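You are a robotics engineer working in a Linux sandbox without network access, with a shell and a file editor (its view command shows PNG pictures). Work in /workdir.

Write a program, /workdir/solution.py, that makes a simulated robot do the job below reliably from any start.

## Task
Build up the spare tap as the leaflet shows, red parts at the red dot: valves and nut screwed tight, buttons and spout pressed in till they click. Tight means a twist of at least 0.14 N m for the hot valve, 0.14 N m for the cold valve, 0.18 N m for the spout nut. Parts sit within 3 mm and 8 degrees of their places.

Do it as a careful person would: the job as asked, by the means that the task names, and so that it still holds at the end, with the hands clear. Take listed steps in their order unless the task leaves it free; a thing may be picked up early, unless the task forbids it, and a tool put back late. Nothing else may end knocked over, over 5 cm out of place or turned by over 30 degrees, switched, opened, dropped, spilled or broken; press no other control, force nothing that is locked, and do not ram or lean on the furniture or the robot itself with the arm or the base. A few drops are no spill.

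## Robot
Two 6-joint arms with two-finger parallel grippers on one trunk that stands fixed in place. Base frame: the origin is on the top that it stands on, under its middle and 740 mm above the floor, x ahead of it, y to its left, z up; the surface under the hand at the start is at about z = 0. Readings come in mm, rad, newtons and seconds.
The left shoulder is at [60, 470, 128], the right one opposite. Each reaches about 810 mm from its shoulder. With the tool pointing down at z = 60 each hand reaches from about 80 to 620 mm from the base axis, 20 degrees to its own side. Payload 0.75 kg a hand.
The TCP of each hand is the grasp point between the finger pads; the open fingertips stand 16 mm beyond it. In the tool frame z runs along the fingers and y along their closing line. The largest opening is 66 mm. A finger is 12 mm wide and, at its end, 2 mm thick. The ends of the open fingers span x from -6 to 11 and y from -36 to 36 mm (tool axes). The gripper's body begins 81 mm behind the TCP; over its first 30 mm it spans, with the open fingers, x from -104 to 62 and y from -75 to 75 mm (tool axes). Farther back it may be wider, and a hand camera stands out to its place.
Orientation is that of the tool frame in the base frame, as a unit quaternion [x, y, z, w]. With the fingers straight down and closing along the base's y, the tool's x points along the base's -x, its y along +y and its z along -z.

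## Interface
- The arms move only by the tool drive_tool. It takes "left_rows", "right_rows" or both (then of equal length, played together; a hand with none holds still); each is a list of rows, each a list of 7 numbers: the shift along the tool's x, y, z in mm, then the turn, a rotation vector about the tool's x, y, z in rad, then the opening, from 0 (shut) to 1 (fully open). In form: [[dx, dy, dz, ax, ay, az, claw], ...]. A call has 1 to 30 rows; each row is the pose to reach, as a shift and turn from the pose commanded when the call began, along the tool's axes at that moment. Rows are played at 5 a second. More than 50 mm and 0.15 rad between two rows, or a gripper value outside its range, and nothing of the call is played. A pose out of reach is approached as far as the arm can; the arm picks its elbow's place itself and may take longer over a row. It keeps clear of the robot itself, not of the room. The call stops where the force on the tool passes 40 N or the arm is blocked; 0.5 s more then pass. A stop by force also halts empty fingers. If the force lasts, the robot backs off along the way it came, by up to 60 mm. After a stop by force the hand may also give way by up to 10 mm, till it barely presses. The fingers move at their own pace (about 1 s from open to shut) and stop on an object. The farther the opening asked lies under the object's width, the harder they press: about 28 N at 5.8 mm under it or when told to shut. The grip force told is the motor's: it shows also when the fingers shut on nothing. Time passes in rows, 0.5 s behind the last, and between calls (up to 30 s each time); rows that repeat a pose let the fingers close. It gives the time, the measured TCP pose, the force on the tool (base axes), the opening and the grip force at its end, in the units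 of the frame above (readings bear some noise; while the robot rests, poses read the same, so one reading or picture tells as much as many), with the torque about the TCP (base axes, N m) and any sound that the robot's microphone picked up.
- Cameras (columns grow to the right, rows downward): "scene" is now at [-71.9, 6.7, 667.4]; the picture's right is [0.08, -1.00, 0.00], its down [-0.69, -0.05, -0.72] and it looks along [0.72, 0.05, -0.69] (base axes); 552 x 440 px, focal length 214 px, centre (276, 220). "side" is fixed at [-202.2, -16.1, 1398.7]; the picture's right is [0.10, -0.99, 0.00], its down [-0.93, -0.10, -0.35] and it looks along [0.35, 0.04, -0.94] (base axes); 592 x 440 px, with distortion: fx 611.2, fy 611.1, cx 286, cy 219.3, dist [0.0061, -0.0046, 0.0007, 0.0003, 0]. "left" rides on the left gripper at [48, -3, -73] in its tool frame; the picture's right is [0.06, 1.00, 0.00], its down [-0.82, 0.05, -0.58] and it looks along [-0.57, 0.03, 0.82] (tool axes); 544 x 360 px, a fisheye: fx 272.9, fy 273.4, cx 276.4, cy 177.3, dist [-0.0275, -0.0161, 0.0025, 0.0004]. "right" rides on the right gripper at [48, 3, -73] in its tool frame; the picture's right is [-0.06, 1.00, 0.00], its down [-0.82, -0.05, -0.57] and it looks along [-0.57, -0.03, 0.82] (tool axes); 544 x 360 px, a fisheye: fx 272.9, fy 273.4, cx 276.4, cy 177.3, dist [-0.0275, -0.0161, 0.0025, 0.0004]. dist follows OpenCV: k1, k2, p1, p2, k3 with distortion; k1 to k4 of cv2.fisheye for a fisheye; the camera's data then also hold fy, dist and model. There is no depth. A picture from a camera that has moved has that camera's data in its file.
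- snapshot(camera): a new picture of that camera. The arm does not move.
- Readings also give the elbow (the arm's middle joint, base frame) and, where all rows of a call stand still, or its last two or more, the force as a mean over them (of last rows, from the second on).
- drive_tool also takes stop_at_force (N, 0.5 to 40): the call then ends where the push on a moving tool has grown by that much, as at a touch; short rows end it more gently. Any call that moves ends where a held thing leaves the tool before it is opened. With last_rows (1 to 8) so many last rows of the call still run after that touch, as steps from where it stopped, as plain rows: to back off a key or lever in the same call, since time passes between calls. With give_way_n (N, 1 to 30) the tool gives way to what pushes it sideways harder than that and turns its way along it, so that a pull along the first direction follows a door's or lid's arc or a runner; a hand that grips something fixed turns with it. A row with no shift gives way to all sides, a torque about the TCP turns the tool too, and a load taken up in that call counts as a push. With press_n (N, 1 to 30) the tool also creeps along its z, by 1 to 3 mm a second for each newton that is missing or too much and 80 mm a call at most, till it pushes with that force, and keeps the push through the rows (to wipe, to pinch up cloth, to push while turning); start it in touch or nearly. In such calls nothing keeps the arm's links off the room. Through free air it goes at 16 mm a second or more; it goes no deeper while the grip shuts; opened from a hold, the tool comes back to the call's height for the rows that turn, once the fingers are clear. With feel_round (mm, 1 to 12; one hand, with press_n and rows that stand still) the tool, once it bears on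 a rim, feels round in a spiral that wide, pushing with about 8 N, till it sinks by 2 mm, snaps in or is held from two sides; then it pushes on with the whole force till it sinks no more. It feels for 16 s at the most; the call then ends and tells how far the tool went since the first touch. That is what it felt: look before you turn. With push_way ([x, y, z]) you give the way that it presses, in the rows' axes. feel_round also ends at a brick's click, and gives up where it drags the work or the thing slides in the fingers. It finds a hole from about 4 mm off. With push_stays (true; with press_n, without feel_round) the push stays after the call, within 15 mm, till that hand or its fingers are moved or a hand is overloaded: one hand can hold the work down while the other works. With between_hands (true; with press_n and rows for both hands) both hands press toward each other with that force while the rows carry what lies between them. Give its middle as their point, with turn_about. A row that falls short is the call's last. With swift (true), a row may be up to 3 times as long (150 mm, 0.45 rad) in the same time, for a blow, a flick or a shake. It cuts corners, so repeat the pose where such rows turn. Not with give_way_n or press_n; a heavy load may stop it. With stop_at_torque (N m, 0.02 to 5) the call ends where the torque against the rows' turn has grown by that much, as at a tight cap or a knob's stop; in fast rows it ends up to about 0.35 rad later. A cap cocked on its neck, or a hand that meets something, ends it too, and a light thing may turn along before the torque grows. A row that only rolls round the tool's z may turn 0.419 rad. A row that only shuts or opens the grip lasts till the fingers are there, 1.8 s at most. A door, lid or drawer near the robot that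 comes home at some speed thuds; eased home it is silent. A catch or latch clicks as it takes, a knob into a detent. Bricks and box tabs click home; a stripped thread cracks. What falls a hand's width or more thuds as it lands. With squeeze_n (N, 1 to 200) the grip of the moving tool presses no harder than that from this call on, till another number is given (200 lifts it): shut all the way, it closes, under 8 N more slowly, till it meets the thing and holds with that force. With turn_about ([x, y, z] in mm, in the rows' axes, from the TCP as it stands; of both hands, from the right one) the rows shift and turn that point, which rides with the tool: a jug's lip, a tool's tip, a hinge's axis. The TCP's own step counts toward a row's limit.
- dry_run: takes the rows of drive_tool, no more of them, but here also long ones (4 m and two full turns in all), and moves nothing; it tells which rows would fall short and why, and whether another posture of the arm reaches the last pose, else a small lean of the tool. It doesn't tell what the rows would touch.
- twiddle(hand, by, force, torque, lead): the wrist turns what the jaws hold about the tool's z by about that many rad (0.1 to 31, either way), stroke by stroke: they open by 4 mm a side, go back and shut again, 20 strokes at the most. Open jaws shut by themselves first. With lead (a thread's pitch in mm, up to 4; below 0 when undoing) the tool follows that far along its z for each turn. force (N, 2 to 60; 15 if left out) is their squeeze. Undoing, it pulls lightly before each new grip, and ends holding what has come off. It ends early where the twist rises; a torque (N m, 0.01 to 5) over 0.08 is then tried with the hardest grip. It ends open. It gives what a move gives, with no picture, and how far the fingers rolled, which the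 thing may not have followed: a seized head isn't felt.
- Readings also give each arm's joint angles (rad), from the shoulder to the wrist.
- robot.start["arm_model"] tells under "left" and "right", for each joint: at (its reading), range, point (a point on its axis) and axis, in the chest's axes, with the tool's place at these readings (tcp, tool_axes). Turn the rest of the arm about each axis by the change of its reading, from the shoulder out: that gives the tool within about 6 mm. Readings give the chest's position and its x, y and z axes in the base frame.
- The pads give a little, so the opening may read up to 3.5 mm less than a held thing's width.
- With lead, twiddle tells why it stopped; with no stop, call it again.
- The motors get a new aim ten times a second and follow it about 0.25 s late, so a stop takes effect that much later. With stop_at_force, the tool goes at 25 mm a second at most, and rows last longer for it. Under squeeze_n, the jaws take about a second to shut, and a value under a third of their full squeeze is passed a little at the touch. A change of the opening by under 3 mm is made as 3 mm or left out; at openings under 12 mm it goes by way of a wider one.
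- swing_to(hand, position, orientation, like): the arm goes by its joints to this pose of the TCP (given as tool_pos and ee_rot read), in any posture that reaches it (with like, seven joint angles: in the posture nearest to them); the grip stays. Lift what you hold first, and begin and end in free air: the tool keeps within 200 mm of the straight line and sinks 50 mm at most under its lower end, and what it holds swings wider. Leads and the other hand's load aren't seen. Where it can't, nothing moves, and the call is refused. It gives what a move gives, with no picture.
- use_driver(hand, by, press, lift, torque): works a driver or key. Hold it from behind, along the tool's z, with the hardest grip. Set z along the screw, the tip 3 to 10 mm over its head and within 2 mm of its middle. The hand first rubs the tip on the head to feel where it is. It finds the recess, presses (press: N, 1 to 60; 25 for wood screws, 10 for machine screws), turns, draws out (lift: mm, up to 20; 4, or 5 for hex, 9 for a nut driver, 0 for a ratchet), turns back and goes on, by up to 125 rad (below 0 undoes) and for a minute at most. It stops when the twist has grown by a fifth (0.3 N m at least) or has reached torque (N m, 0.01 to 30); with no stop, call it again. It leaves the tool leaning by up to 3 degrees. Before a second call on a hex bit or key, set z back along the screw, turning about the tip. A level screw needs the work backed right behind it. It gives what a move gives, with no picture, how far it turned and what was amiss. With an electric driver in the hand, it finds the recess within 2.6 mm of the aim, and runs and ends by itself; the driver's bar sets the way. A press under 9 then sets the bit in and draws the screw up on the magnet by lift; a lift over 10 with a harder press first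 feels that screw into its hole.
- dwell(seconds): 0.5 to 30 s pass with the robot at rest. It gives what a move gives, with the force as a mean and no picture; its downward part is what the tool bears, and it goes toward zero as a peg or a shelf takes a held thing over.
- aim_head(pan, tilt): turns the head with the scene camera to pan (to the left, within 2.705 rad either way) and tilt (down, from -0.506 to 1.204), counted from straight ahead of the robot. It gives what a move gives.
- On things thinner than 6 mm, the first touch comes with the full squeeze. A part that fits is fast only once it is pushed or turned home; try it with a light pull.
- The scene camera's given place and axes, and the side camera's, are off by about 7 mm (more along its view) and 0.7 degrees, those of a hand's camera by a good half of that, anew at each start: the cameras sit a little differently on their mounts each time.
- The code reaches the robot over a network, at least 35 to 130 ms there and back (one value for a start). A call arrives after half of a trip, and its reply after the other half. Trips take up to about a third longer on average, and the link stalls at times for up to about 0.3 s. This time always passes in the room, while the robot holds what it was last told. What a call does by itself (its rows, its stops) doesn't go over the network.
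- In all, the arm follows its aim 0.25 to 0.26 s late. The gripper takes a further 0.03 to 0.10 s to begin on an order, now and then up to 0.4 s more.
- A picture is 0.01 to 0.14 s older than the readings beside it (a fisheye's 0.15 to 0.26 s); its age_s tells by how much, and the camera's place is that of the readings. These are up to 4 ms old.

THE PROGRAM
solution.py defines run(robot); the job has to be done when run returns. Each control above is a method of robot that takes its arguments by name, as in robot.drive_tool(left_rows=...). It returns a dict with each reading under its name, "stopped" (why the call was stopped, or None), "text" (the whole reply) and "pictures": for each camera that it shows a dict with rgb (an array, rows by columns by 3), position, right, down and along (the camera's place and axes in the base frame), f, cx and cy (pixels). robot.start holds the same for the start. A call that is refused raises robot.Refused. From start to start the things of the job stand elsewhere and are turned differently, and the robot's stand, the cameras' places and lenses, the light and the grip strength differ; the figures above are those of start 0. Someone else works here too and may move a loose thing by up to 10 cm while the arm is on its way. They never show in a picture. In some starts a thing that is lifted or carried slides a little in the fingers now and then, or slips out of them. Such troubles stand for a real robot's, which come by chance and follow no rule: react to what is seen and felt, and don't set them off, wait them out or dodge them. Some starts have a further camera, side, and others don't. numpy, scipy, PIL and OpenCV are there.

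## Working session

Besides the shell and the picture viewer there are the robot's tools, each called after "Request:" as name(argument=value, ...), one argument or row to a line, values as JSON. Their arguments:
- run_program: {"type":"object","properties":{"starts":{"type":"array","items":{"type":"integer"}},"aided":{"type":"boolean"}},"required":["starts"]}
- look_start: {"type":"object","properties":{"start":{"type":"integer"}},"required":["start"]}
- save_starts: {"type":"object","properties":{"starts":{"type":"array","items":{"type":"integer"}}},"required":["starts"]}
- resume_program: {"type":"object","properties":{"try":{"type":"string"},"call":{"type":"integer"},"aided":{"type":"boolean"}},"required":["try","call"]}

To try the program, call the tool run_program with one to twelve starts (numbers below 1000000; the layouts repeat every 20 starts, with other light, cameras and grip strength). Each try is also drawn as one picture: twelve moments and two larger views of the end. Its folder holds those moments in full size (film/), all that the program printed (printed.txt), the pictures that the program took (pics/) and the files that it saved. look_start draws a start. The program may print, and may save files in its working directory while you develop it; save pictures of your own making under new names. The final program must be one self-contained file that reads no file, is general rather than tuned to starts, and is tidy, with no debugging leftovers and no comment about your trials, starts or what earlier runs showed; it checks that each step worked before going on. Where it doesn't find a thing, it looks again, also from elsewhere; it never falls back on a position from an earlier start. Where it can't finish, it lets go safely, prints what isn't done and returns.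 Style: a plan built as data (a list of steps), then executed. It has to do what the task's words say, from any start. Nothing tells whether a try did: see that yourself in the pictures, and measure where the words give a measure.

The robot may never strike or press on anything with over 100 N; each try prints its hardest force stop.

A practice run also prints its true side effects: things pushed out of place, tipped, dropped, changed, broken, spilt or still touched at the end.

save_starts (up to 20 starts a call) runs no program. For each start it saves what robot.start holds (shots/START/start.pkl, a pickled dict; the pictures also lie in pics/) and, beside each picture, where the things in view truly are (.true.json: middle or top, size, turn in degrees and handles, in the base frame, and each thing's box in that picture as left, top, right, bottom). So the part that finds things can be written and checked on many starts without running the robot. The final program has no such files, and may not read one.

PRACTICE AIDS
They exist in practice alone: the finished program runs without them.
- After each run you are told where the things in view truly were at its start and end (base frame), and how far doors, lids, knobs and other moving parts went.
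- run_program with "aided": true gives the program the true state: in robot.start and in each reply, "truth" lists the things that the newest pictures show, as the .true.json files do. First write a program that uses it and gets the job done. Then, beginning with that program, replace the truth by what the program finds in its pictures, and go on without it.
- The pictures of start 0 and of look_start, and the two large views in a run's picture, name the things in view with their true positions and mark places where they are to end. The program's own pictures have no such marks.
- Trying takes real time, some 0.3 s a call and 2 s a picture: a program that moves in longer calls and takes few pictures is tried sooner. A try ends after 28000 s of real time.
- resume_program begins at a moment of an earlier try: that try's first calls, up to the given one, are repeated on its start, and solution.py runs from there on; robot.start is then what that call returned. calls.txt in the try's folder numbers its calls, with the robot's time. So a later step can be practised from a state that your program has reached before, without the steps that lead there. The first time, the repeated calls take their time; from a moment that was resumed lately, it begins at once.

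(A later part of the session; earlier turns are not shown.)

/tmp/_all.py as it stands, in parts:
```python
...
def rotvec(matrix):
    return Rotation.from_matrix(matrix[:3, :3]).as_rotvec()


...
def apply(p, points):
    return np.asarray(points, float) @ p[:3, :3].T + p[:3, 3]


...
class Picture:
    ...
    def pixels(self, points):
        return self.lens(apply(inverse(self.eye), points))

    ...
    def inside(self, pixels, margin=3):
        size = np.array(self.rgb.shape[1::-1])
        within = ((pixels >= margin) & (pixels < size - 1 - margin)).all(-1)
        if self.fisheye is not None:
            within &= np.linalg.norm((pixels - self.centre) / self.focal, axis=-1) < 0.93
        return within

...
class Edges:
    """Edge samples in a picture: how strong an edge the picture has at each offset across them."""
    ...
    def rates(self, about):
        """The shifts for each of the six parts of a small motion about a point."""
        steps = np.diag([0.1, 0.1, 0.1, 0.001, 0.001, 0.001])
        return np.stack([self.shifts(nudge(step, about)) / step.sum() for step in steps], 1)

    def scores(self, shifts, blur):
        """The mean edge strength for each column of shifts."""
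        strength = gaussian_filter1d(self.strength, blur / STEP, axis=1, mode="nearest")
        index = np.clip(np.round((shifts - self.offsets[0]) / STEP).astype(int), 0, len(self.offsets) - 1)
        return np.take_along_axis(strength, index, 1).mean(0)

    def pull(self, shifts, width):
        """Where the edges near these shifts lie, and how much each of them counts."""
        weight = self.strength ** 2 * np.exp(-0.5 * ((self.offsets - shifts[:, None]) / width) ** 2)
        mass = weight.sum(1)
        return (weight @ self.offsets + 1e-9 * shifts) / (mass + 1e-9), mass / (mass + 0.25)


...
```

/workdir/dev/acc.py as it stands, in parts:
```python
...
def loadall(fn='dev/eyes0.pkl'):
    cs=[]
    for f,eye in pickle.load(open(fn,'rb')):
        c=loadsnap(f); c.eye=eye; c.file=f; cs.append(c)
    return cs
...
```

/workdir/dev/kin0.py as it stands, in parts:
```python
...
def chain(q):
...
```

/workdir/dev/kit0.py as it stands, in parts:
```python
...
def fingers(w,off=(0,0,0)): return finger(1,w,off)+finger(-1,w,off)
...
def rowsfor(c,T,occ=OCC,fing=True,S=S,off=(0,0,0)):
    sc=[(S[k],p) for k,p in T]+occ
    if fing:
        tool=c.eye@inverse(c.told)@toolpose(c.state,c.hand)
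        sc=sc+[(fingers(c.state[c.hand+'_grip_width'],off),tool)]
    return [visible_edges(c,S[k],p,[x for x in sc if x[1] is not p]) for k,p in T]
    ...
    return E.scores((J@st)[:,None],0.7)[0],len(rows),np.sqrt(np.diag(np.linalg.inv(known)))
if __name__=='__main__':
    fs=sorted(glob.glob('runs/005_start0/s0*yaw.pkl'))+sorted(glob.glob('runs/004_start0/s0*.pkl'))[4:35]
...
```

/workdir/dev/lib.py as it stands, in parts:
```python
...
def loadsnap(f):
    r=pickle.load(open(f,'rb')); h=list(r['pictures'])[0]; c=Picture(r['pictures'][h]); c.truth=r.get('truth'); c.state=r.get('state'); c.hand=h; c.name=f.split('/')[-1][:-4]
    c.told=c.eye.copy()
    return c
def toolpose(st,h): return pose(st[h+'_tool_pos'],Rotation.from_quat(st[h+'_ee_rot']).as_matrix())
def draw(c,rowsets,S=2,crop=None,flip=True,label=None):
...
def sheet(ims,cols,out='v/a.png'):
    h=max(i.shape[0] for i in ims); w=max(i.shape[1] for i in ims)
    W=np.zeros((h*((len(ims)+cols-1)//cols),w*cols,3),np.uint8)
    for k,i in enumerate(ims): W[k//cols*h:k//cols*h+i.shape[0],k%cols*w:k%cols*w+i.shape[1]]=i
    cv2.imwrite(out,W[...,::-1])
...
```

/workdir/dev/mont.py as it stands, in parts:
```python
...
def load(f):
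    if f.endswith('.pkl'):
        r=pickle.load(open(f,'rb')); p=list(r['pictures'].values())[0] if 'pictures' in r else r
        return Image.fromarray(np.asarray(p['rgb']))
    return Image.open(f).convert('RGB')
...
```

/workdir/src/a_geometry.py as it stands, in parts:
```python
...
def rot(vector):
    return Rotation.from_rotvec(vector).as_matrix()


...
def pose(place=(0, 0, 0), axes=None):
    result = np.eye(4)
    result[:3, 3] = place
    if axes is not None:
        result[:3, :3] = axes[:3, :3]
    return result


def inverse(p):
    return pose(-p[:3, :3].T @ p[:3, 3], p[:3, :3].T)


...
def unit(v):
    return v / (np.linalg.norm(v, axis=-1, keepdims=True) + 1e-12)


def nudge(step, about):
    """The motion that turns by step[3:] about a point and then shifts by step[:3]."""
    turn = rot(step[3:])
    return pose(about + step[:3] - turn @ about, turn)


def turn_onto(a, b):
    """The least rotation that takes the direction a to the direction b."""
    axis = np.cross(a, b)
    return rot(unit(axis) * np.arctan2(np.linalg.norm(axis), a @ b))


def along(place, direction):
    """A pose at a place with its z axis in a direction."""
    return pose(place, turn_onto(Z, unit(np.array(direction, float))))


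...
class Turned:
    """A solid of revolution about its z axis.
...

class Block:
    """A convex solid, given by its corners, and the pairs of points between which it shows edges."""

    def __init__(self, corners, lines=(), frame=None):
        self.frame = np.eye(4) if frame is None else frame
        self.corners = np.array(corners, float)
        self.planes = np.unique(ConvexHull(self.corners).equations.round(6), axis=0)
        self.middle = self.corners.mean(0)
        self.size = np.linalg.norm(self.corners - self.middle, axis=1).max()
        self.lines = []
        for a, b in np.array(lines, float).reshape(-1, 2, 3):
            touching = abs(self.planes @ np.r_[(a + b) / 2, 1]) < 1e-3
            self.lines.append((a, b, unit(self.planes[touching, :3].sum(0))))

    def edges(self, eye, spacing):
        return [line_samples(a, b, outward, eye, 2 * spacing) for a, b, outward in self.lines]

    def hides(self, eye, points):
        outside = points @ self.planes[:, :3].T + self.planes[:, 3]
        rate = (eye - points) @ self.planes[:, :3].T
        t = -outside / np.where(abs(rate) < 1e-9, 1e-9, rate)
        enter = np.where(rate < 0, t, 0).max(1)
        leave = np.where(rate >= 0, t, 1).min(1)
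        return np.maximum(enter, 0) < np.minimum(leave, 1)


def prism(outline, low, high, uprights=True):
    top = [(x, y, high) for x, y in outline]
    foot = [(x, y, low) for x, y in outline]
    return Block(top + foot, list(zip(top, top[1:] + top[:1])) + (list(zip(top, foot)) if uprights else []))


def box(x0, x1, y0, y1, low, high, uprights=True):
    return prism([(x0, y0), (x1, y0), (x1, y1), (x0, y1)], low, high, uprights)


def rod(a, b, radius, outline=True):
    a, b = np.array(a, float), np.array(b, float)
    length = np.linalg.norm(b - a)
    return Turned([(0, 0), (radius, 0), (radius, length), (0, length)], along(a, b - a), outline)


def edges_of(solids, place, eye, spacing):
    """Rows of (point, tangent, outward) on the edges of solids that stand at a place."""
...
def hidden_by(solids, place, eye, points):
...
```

View /workdir/v/a.png

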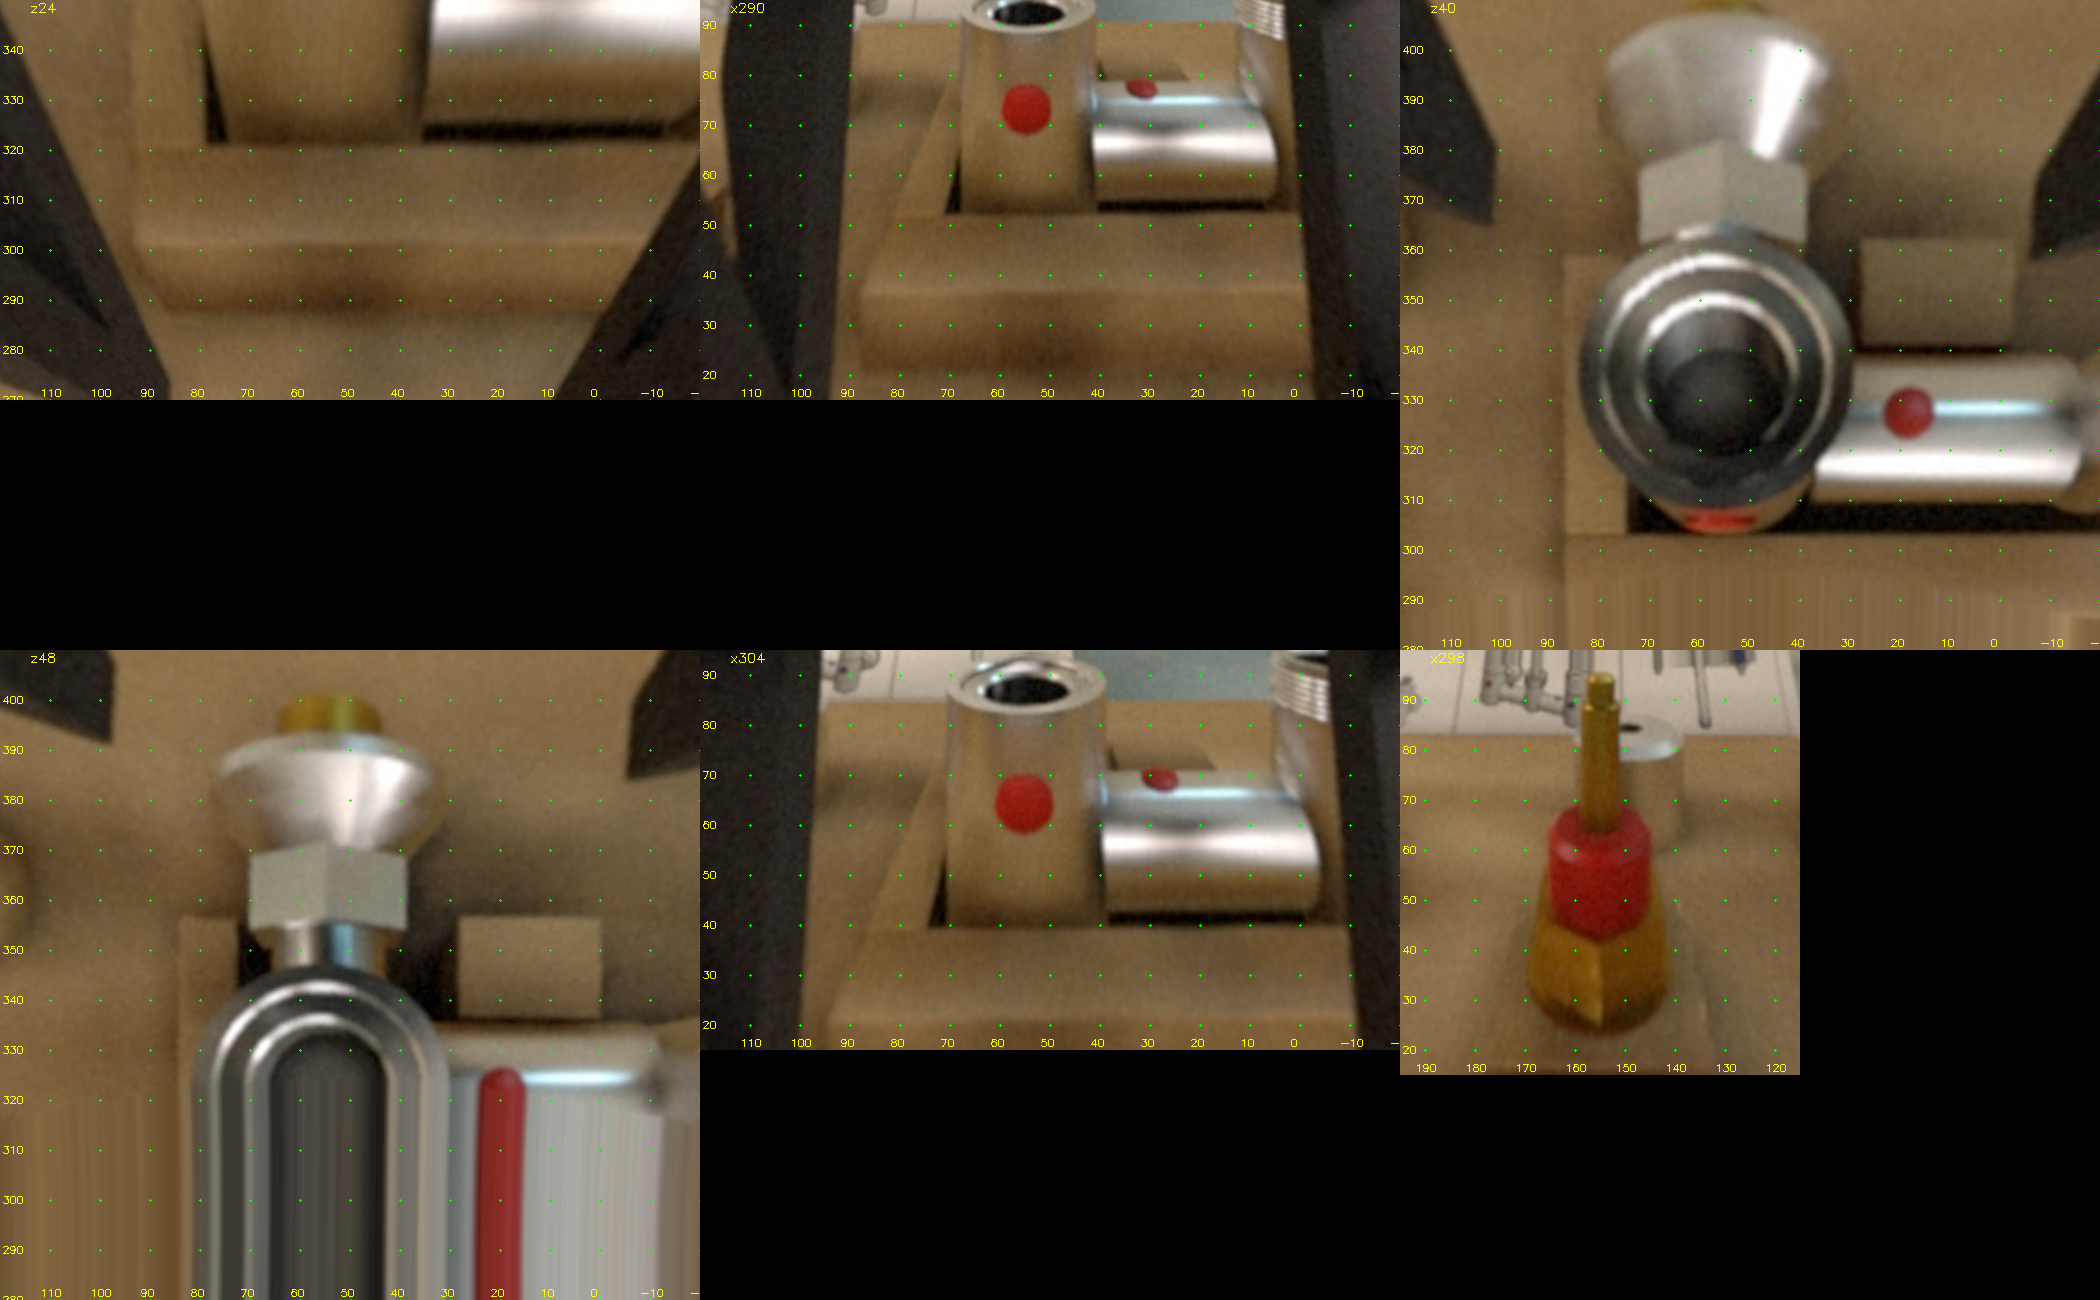

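```bash
cd /workdir; cat > dev/kit1.py <<'EOF'
from lib import *
from kit0 import fingers
R='rim'
P0=dict(jr=9.3,jz=5.5,jr0=9.3,jz0=1.5,jp=3.9,jt=34,jr2=3,jt2=35, wr=14.7,wz=2.5,wi=10.7,wi2=9.5,wz2=2.3,wb=14.5,wbz=0.1, sr=12.5,sz=2.2,si=7.3,siz=3.5,
 nr=18,nz=16.5,nr2=16.2,nz2=18.5,ni2=10.5,niz2=18.5,ni=8.7,niz=16.5,nb=17.5,nbz=0.5,
 vf=14.3,vfz=12.5,vh=12,vhz=25.5,vc=10.2,vcz=38.7,vcz0=26,vs=4,vsz=64,vt=3,vtz=70,
 hr=19.2,hz=31,hr2=15.8,hz2=34.3,hi=4.7,hiz=34.2, cr=10.7,cz=18,ci=4.2,ciz=18.3,ca=3,caz=12,cb=5,cbr=26,
 br=9,bz=10.7,br0=9,bz0=1,
 bx=10,py=75,pr=19,pz=58.5,pr2=15.5,pz2=58.5,pi=10.3,piz=55.3,pi2=12,piz2=56.5,mr=14.8,mz=63.5,mi=8.8,miz=61.5,mi2=10,miz2=63,bar=14,barz=24,
 dx=-19,dz=40,dr=6,ty=40,tz=38.5,tr=4.3,
 f0=-25.5,f1=-9.5,fz=16,fy=107,fy0=94.5,sx=45,k0=25,k1=45,ky0=19,ky1=49,kz=24, vb=20,vbz=12, bw=140,bl=340)
def disc(c,n,r): return Turned([(0,-0.5),(r,-0.5),(r,0,R),(0,0)],along(c,n))
def hexa(af,low,high,phase=0):
    a=phase+np.arange(6)*np.pi/3; return prism(list(zip(af/0.866*np.cos(a),af/0.866*np.sin(a))),low,high)
def shapes(p):
    class N: pass
    n=N(); n.__dict__.update(p); S={}
    S['board']=[box(-n.bw,n.bw,-n.bl,n.bl,-24,0,False),box(n.f0,n.f1,-n.fy,n.fy,0,n.fz)]
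    for s in (1,-1):
        S['board']+=[box(n.f1,n.sx,s*n.fy0,s*n.fy,0,n.fz),box(n.k0,n.k1,s*n.ky0,s*n.ky1,0,n.kz),box(-15-n.vb,-15+n.vb,s*175-n.vb,s*175+n.vb,0,n.vbz)]
    S['board']+=[Block([(x,y,z) for x in(94,130) for y in(-260,-220) for z in (0,35)])]
    S['jumper']=[Turned([(0,0),(n.jr0,0),(n.jr0,n.jz0,R),(n.jr,n.jz,R),(n.jp,n.jz),(n.jp,n.jt,R),(n.jr2,n.jt2,R),(0,n.jt2)])]
    S['washer']=[Turned([(n.wi,n.wbz),(n.wb,n.wbz,R),(n.wr,n.wz,R),(n.wi,n.wz,R)]),Turned([(0,-10),(n.wi2,-10),(n.wi2,n.wz2,R),(0,n.wz2)],outline=False)]
    S['seal']=[Turned([(8.5,0),(11,0),(n.sr,n.sz,R),(11,3.5),(9,3.5),(8.5,2)],outline=False),Turned([(0,-10),(n.si,-10),(n.si,n.siz,R),(0,n.siz)],outline=False)]
    S['nut']=[Turned([(15,0),(n.nb,n.nbz,R),(n.nr,n.nz,R),(n.nr2,n.nz2,R),(n.ni2,n.niz2,R),(n.ni,n.niz,R)])]
    S['valve']=[Turned([(0,0),(10,0),(10,n.vfz-1.5),(n.vf,n.vfz-1.5),(n.vf,n.vfz,R),(n.vc,n.vfz),(n.vc-0.01,n.vcz0-0.1),(n.vc,n.vcz0,R),(n.vc,n.vcz,R),(8.5,40.5),(n.vs,40.5),(n.vs,n.vsz),(n.vt,n.vsz),(n.vt,n.vtz),(0,n.vtz)]),hexa(n.vh,n.vfz,n.vhz)]
    S['shroud']=[Turned([(17,0),(n.hr,0),(n.hr,n.hz,R),(n.hr2,n.hz2,R),(n.hi,n.hiz,R)])]
    S['head']=[Turned([(4,0),(11,0),(11,n.cz-1),(n.cr,n.cz,R),(n.ci,n.ciz,R)],outline=False)]
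    for k in range(4):
        d=np.array([np.cos(k*np.pi/2),np.sin(k*np.pi/2),0]); L=n.cbr-10-n.cb*0.8
        S['head']+=[rod(10*d+n.caz*Z,(10+L)*d+n.caz*Z,n.ca),Ball(n.cbr*d+n.caz*Z,n.cb)]
    S['button']=[Turned([(0,0),(n.br0,0),(n.br0,n.bz0,R),(n.br,n.bz,R),(7.5,12),(0,12)])]
    B=[Turned([(0,0),(15,0),(n.mr,n.mz-1),(n.mr,n.mz,R),(n.mi2,n.miz2,R),(n.mi,n.miz,R),(n.mi,40),(0,40)],pose([n.bx,0,0])),rod([n.bx,-n.py,n.barz],[n.bx,n.py,n.barz],n.bar)]
    for s in(1,-1):
        o=np.array([n.bx,s*n.py,0])
        B+=[Turned([(0,0),(n.pr,0),(n.pr,n.pz,R),(n.pr2,n.pz2,R),(15,n.piz2),(n.pi2,n.piz2,R),(n.pi,n.piz,R),(n.pi,30),(0,30)],pose(o)),
            disc(o+[n.dx-0.5,0,n.dz],-X,n.dr),disc([n.bx,s*n.ty,n.tz],Z,n.tr),
            Turned([(0,15),(11,15),(11,32),(17,32),(17,46),(13,46),(23.5,62),(23.5,66),(10,66),(10,72),(0,72)],along(o+n.barz*Z,X),outline=False)]
    S['body']=B
    return S
def things(o=(313,-20)):
    T=[('board',pose([o[0],o[1],24])),('body',pose([o[0],o[1],24]))]
    for s in (1,-1):
        for k,x,y,z in [('jumper',-90,160,24),('washer',-90,100,34),('shroud',55,165,24),('head',25,260,24),('valve',-15,175,25),('button',-60,245,24)]:
            T.append((k,pose([o[0]+x,o[1]+s*y,z],rot(Z*np.radians(-20*s)) if k=='head' else None)))
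    T+=[('seal',pose([o[0]-90,o[1]+35,34])),('nut',pose([o[0]-90,o[1]-35,24]))]
    return T
OCC=[([Block([(x,y,z) for x in(455,470) for y in(80,420) for z in (0,260)])],np.eye(4))]
def scen(c,T,S):
    tool=c.eye@inverse(c.told)@toolpose(c.state,c.hand)
    return [(S[k],p) for k,p in T]+OCC+[(fingers(c.state[c.hand+'_grip_width'],(0,-4 if c.hand=='left' else 0,0)),tool)]
def allrows(c,T,S): return np.concatenate([edges_of(S[k],p,c.eye[:3,3],0.012) for k,p in T])
def vis(c,T,S):
    rows=allrows(c,T,S); ok=c.inside(c.pixels(rows[:,0])); e=c.eye[:3,3]
    for s,p in scen(c,T,S):
        i=np.nonzero(ok)[0]; ok[i]=~hidden_by(s,p,e,rows[i,0]+0.25*rows[i,2])
    return rows,ok
def ba(cs,T,P,names,widths,psd=1.0):
    from concurrent.futures import ProcessPoolExecutor
    S=shapes(P); Ss=[shapes({**P,k:P[k]+1e-4}) for k in names]; D=[]
    for c in cs:
        rows,ok=vis(c,T,S); e=c.eye[:3,3]; E=Edges(c,rows[ok],8); J=E.rates(e); K=[]
        cache={}
        for k,S2 in zip(names,Ss):
            r2=[]
            for i,(kk,p) in enumerate(T):
                if i not in cache: cache[i]=edges_of(S[kk],p,e,0.012)
                r2.append(edges_of(S2[kk],p,e,0.012) if kk in OWN[k] else cache[i])
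            r2=np.concatenate(r2)
            K.append(((c.pixels(r2[ok,0])-E.at)*E.across).sum(1)/1e-4 if len(r2)==len(rows) else np.zeros(ok.sum()))
        D.append((E,J,np.array(K).T.reshape(len(J),-1),e))
    m=len(names); xs=np.zeros((len(cs),6)); y=np.zeros(m); pr=np.diag(1/np.array([5,5,5,.03,.03,.03])**2)
    for w in widths:
        for it in range(5):
            H=np.eye(m)/psd**2; g=np.zeros(m); keep=[]
            for i,(E,J,K,e) in enumerate(D):
                a,wt=E.pull(J@xs[i]+K@y,w); wt=wt/(2*w)**2
                A=np.linalg.inv((J.T*wt)@J+pr); B=(J.T*wt)@K; ga=(J.T*wt)@a
                H+=(K.T*wt)@K-B.T@A@B; g+=(K.T*wt)@a-B.T@A@ga; keep.append((A,B,ga))
            y=np.linalg.solve(H,g)
            for i,(A,B,ga) in enumerate(keep): xs[i]=A@(ga-B@y)
    for c,x,(E,J,K,e) in zip(cs,xs,D):
        c.eye=inverse(nudge(x,e))@c.eye; c.score=E.scores((J@x+K@y)[:,None],0.7)[0]
    print('score',np.mean([c.score for c in cs]))
    return {**P,**{k:P[k]+d for k,d in zip(names,y)}},dict(zip(names,np.sqrt(np.diag(np.linalg.inv(H)))))
def own():
    S=shapes(P0); out={}
    for k in P0:
        S2=shapes({**P0,k:P0[k]+1e-4}); out[k]=[n for n in S if any(abs(a.corners-b.corners).max()>0 or abs(a.frame-b.frame).max()>0 for a,b in zip(S[n],S2[n]))]
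    return out
OWN=own()
if __name__=='__main__':
    from acc import loadall
    cs=loadall()[:-2]; T=things(); P=dict(P0)
    P,_=ba(cs,T,P,[],(2.5,1.5))
    for widths in [(2.5,1.5),(1.5,1.0),(1.0,0.8)]:
        P,sd=ba(cs,T,P,list(P0),widths)
    print(' '.join(f'{k}={P[k]:.2f}({sd[k]:.2f})' for k in P))
    pickle.dump([(c.file,c.eye) for c in cs],open('dev/eyes1.pkl','wb')); pickle.dump(P,open('dev/P1.pkl','wb'))
    S=shapes(P); ims=[]
    for i in (10,13,15,18,33,34):
        rows,ok=vis(cs[i],T,S); ims.append(draw(cs[i],[rows[ok]],S=1.8))
    sheet(ims,2)
EOF
python3 - <<'EOF'
p='/workdir/src/a_geometry.py'; s=open(p).read()
s=s.replace('''class Block:''','''class Ball:
    def __init__(self, middle, radius):
        self.frame, self.middle, self.size = pose(middle), np.zeros(3), radius
        self.corners = np.array([[radius, 0.0]])

    def edges(self, eye, spacing):
        distance = np.linalg.norm(eye)
        a = np.arange(16) * np.pi / 8
        sine = min(self.size / distance, 1)
        axes = turn_onto(Z, eye / distance)
        radial = np.c_[np.cos(a), np.sin(a), np.zeros(16)]
        outward = radial * np.sqrt(1 - sine ** 2) + sine * Z
        return [np.hstack([v @ axes.T for v in (self.size * outward, np.cross(Z, radial), outward)])]

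    def hides(self, eye, points):
        way = unit(eye - points)
        depth = (points * way).sum(1)
        return (depth < 0) & ((points ** 2).sum(1) - depth ** 2 < self.size ** 2)


class Block:''')
open(p,'w').write(s)
EOF
export OMP_NUM_THREADS=1 OPENBLAS_NUM_THREADS=1; time python3 dev/kit1.py
```

```text
score 0.42091966
score 0.45949003
score 0.47348875
score 0.47627196
jr=9.34(0.05) jz=6.82(0.16) jr0=9.04(0.10) jz0=2.08(0.25) jp=3.93(0.04) jt=34.87(0.19) jr2=3.07(0.06) jt2=36.43(0.19) wr=14.77(0.03) wz=3.32(0.12) wi=9.00(0.04) wi2=9.04(0.04) wz2=3.12(0.14) wb=14.31(0.09) wbz=0.43(0.21) sr=12.55(0.03) sz=2.77(0.14) si=7.11(0.04) siz=3.68(0.16) nr=17.87(0.04) nz=16.68(0.15) nr2=16.35(0.04) nz2=19.31(0.15) ni2=10.62(0.04) niz2=19.66(0.16) ni=8.69(0.05) niz=17.12(0.18) nb=15.54(0.23) nbz=-0.04(0.99) vf=14.12(0.07) vfz=12.79(0.17) vh=11.97(0.08) vhz=28.11(0.20) vc=10.37(0.05) vcz=38.70(0.14) vcz0=26.15(1.00) vs=3.71(0.05) vsz=64.00(1.00) vt=2.98(0.11) vtz=70.00(1.00) hr=19.07(0.04) hz=31.98(0.10) hr2=15.93(0.04) hz2=35.73(0.10) hi=4.64(0.07) hiz=35.34(0.13) cr=11.62(0.05) cz=18.55(0.15) ci=4.36(0.08) ciz=19.50(0.19) ca=3.23(0.05) caz=14.25(0.12) cb=4.44(0.05) cbr=24.31(0.09) br=8.94(0.05) bz=11.01(0.17) br0=8.65(0.10) bz0=1.42(0.27) bx=9.95(0.05) py=75.08(0.03) pr=19.10(0.02) pz=59.32(0.10) pr2=15.01(0.03) pz2=58.91(0.11) pi=10.31(0.04) piz=55.99(0.11) pi2=10.29(0.04) piz2=56.03(0.11) mr=14.72(0.03) mz=65.07(0.11) mi=9.13(0.06) miz=61.80(0.14) mi2=8.99(0.05) miz2=62.05(0.13) bar=13.87(0.03) barz=20.97(0.11) dx=-17.90(0.10) dz=40.88(0.19) dr=5.78(0.07) ty=42.97(0.08) tz=34.95(0.13) tr=4.09(0.06) f0=-26.27(0.07) f1=-9.51(0.07) fz=16.67(0.11) fy=106.88(0.07) fy0=94.61(0.10) sx=45.99(0.19) k0=24.49(0.13) k1=43.73(0.14) ky0=22.28(0.12) ky1=49.79(0.13) kz=27.25(0.18)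 vb=18.78(0.06) vbz=13.07(0.15) bw=140.07(0.06) bl=339.42(0.22)
real	0m33.778s
user	0m33.507s
sys	0m0.172s
```

View /workdir/v/a.png

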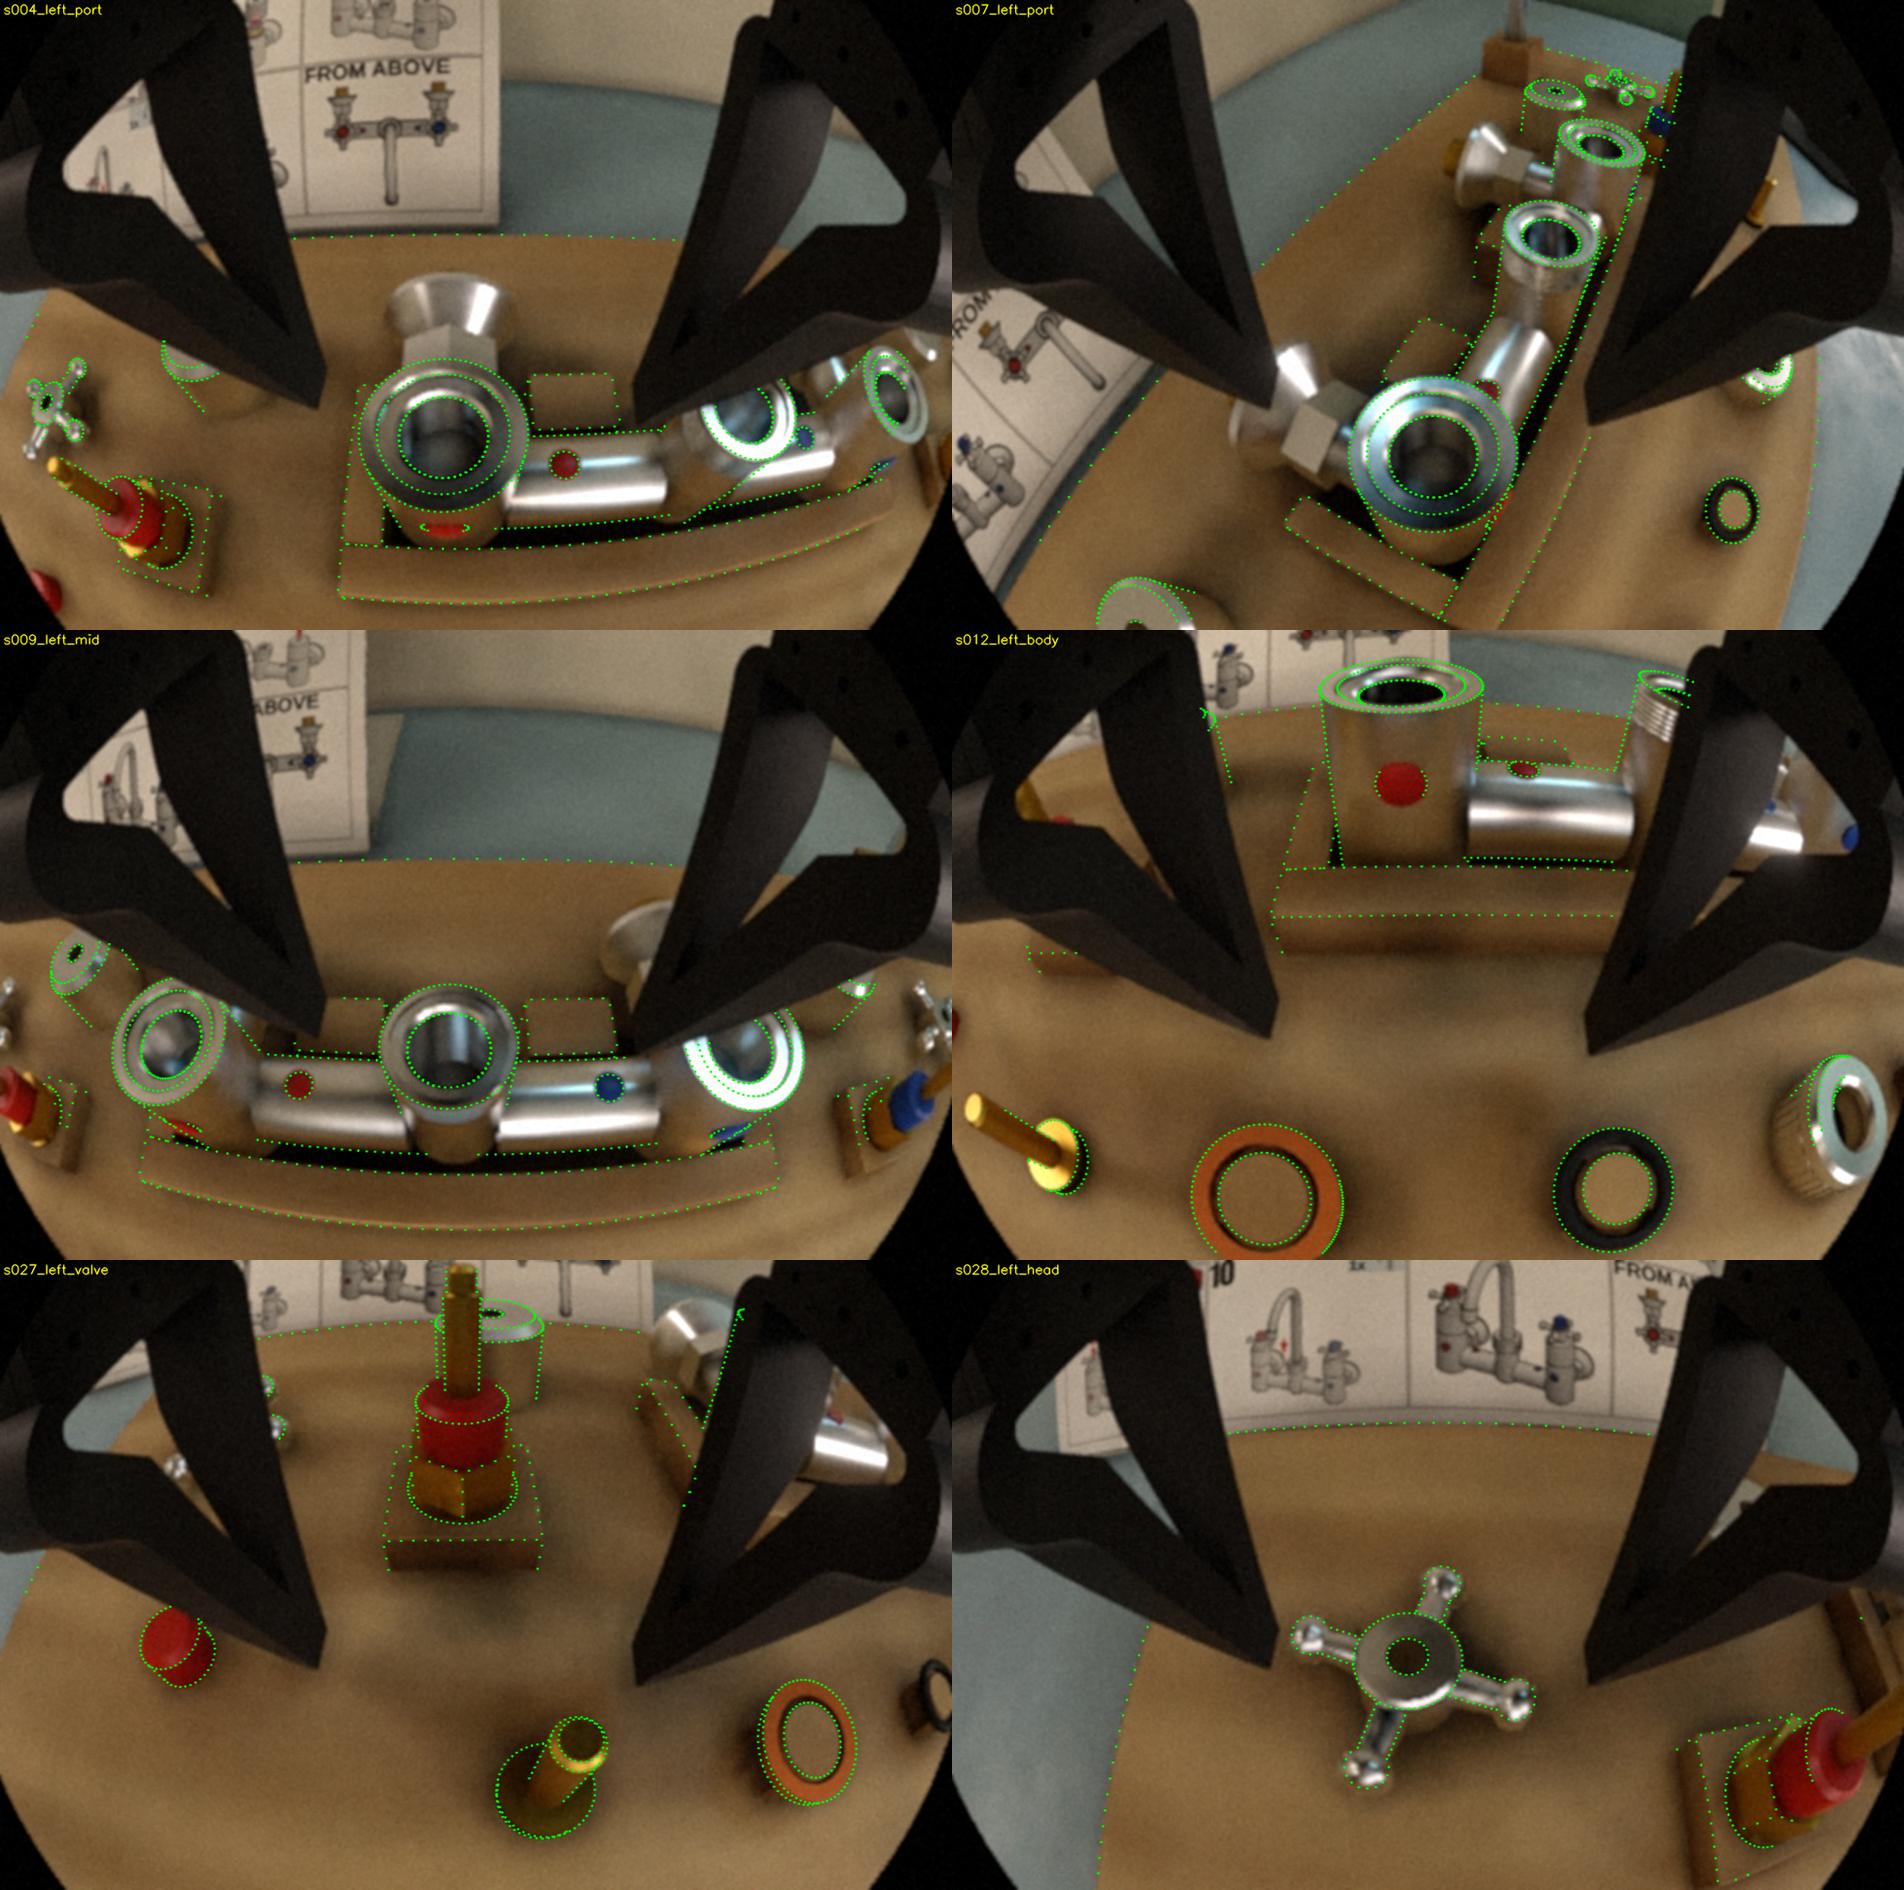

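```bash
cd /workdir; cat > dev/kin1.py <<'EOF'
from kin0 import *
E=pickle.load(open('dev/eyes1.pkl','rb'))
A=[];b=[];Q=[]
for f,eye in E:
    eye=pose([0,0,-1.1])@eye
    c=loadsnap(f); ax,pt,T=chain(c.state['left_joint angles']); tp=toolpose(c.state,'left')
    e=c.told[:3,3]; w=eye@inverse(c.told); y=np.r_[eye[:3,3]-e,rotvec(w)*150]
    J=[np.r_[np.cross(a,e-p),a*150] for a,p in zip(ax,pt)]
    com=apply(tp,[-10,0,-100])
    tau=[a@np.cross(com-p,-Z)/300 for a,p in zip(ax,pt)]
    G=[J[k]*tau[k] for k in (1,2,3,4)]
    J+=[np.r_[tp[:3,k],0,0,0] for k in range(3)]+[np.r_[0,0,0,tp[:3,k]*150] for k in range(3)]
    A.append(np.array(J+G).T); b.append(y); Q.append(c.state['left_joint angles'])
A=np.array(A);b=np.array(b)
for n in (12,16):
    sd=np.r_[[.05]*6,[4]*3,[.01]*3,[.03]*4][:n]
    A2=A.reshape(-1,A.shape[-1])[:,:n]; x=np.linalg.solve(A2.T@A2/0.3**2+np.diag(1/sd**2),A2.T@b.ravel()/0.3**2)
    print(np.degrees(x[:6]),x[6:9],np.degrees(x[9:]))
    res=b-A[...,:n]@x; res[:,3:]*=57.3/150
    print(res.std(0))
for (f,_),r,a in zip(E,res,A):
    rr=r.copy(); rr[3:]*=150/57.3
    print(f[-20:],r,'  joints',np.degrees(np.linalg.solve(a[:,:6],rr)))
EOF
python3 dev/kin1.py
```

```text
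[ 1.26 -0.06 -0.16 -1.63 -1.32 -2.17] [-2.37  2.98  2.24] [-0.3  -0.68  0.01]
[0.85 1.05 0.41 0.09 0.12 0.09]
[ 1.26 -0.52  0.31 -1.57 -1.15 -2.17] [-2.28  3.    3.54] [-0.33 -0.63  0.    0.25 -0.64 -3.7   0.9 ]
[0.83 1.05 0.28 0.09 0.11 0.09]
t0/s006_left_yaw.pkl [-0.43 -0.31 -0.02  0.04 -0.05  0.03]   joints [ 0.08  0.02 -0.03 -0.07  0.03  0.12]
t0/s007_left_yaw.pkl [ 0.06 -0.99  0.22  0.12 -0.01  0.06]   joints [ 0.06  0.23 -0.39 -0.07  0.26  0.12]
t0/s008_left_yaw.pkl [ 0.38 -0.94  0.23  0.09 -0.01  0.01]   joints [ 0.02  0.24 -0.4  -0.05  0.23  0.04]
t0/s009_left_yaw.pkl [-0.33 -1.43  0.33  0.17 -0.12 -0.03]   joints [ 0.17  0.28 -0.46 -0.19  0.28  0.15]
t0/s010_left_yaw.pkl [ 0.47 -1.17  0.21  0.13  0.    0.  ]   joints [ 0.03  0.31 -0.5  -0.05  0.3   0.03]
t0/s011_left_yaw.pkl [ 0.1  -0.8   0.32  0.12 -0.03  0.01]   joints [ 0.05  0.2  -0.36 -0.08  0.25  0.07]
t0/s012_left_yaw.pkl [-0.17 -0.32 -0.14  0.01 -0.06 -0.  ]   joints [ 0.05  0.04 -0.04 -0.06 -0.01  0.06]
t0/s013_left_yaw.pkl [-0.64 -0.01 -0.16  0.09 -0.03  0.06]   joints [ 0.09 -0.04  0.07 -0.07  0.03  0.16]
t0/s014_left_yaw.pkl [-0.62  0.49  0.23  0.01  0.04  0.08]   joints [ 0.04 -0.15  0.18  0.04 -0.01  0.11]
t0/s015_left_yaw.pkl [-0.69  0.54  0.3  -0.05  0.05 -0.3 ]   joints [-0.   -0.18  0.22  0.06 -0.06 -0.3 ]
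0/s004_left_port.pkl [-0.17  0.53 -0.12  0.07 -0.13  0.06]   joints [ 0.02 -0.13  0.22 -0.15 -0.1   0.1 ]
0/s005_left_port.pkl [-0.03  0.98  0.09  0.   -0.06  0.04]   joints [-0.05 -0.21  0.33 -0.05 -0.15 -0.  ]
0/s006_left_port.pkl [ 0.66  1.5   0.24 -0.02  0.23 -0.08]   joints [-0.2  -0.11  0.19  0.19  0.05 -0.3 ]
0/s007_left_port.pkl [-0.09 -0.2   0.35  0.15 -0.1   0.08]   joints [ 0.05  0.05 -0.14 -0.16  0.16  0.16]
0/s008_left_port.pkl [-0.4   1.57  0.   -0.07 -0.06  0.03]   joints [-0.06 -0.38  0.64 -0.01 -0.35 -0.02]
t0/s009_left_mid.pkl [ 1.41  1.24  0.18 -0.03  0.11  0.03]   joints [-0.21 -0.15  0.26  0.11 -0.09 -0.17]
t0/s010_left_mid.pkl [ 0.83  1.41  0.39 -0.07 -0.07 -0.03]   joints [-0.14 -1.11  2.1  -0.02 -1.08 -0.17]
t0/s011_left_mid.pkl [ 0.32 -0.26 -0.42 -0.02 -0.19  0.05]   joints [ 0.02  0.04 -0.03 -0.17 -0.1   0.1 ]
0/s012_left_body.pkl [ 0.24  0.25 -0.04 -0.16  0.07 -0.07]   joints [-0.07 -0.05  0.1   0.14 -0.16 -0.2 ]
0/s013_left_wash.pkl [-0.06 -0.68 -0.22 -0.04  0.06  0.04]   joints [ 0.02  0.12 -0.12  0.08 -0.    0.02]
0/s014_left_wash.pkl [-0.21 -2.33 -0.54 -0.02 -0.01  0.15]   joints [ 0.12  0.37 -0.47 -0.    0.07  0.27]
0/s015_left_wash.pkl [-0.24 -0.32 -0.34 -0.05 -0.02 -0.05]   joints [ 0.05  0.05 -0.    0.   -0.09 -0.01]
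0/s016_left_seal.pkl [ 0.57 -0.76 -0.39 -0.08 -0.02  0.08]   joints [-0.04  0.15 -0.18  0.01 -0.05  0.04]
0/s017_left_seal.pkl [ 0.33 -1.05  0.15 -0.2   0.12 -0.12]   joints [-0.05  0.15 -0.26  0.18 -0.06 -0.24]
t0/s018_left_nut.pkl [ 1.22 -0.53 -0.35 -0.08 -0.09  0.08]   joints [-0.09  0.17 -0.27 -0.07 -0.01 -0.01]
t0/s019_left_nut.pkl [ 1.27 -0.95 -0.65 -0.12 -0.05  0.01]   joints [-0.1   0.25 -0.34 -0.02 -0.04 -0.09]
t0/s020_left_nut.pkl [ 1.35  0.12 -0.3  -0.05 -0.08  0.04]   joints [-0.12  0.06 -0.07 -0.06 -0.07 -0.08]
0/s021_left_jump.pkl [-1.05 -1.16  0.08  0.   -0.06  0.02]   joints [ 0.25  0.07 -0.13 -0.06  0.03  0.3 ]
0/s022_left_jump.pkl [-0.74 -2.01 -0.34  0.02  0.03  0.03]   joints [ 0.22  0.31 -0.35  0.03  0.08  0.23]
t0/s023_left_but.pkl [-1.5  -0.59  0.38  0.01  0.06 -0.09]   joints [ 0.27 -0.09  0.04  0.05  0.1   0.16]
t0/s024_left_but.pkl [-0.79 -1.49 -0.04  0.01 -0.03 -0.05]   joints [ 0.31  0.15 -0.17 -0.04  0.02  0.28]
/s025_left_valve.pkl [-1.33 -0.2  -0.4   0.21 -0.2  -0.01]   joints [ 0.27 -0.08  0.15 -0.31 -0.03  0.36]
/s026_left_valve.pkl [-0.79 -0.04  0.12  0.11  0.02 -0.02]   joints [ 0.11 -0.05  0.04 -0.06  0.1   0.12]
/s027_left_valve.pkl [-0.96 -1.03 -0.23  0.04 -0.08  0.04]   joints [ 0.24  0.07 -0.06 -0.11 -0.02  0.35]
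0/s028_left_head.pkl [-0.66  1.27  0.43 -0.11  0.36 -0.27]   joints [-0.18 -0.12  0.15  0.37  0.18 -0.63]
0/s029_left_head.pkl [-2.24  1.63 -0.07 -0.04 -0.32  0.14]   joints [ 0.03 -0.59  0.83 -0.17 -0.53  0.26]
0/s030_left_head.pkl [-1.7  -0.06  0.21 -0.05 -0.05 -0.03]   joints [ 0.22 -0.24  0.26 -0.   -0.09  0.19]
s031_left_shroud.pkl [-1.14  1.04  0.09  0.06 -0.13  0.05]   joints [ 0.05 -0.31  0.46 -0.15 -0.19  0.15]
s032_left_shroud.pkl [-0.76  2.01  0.18  0.02  0.02 -0.06]   joints [-0.11 -0.36  0.56 -0.   -0.17 -0.17]
```

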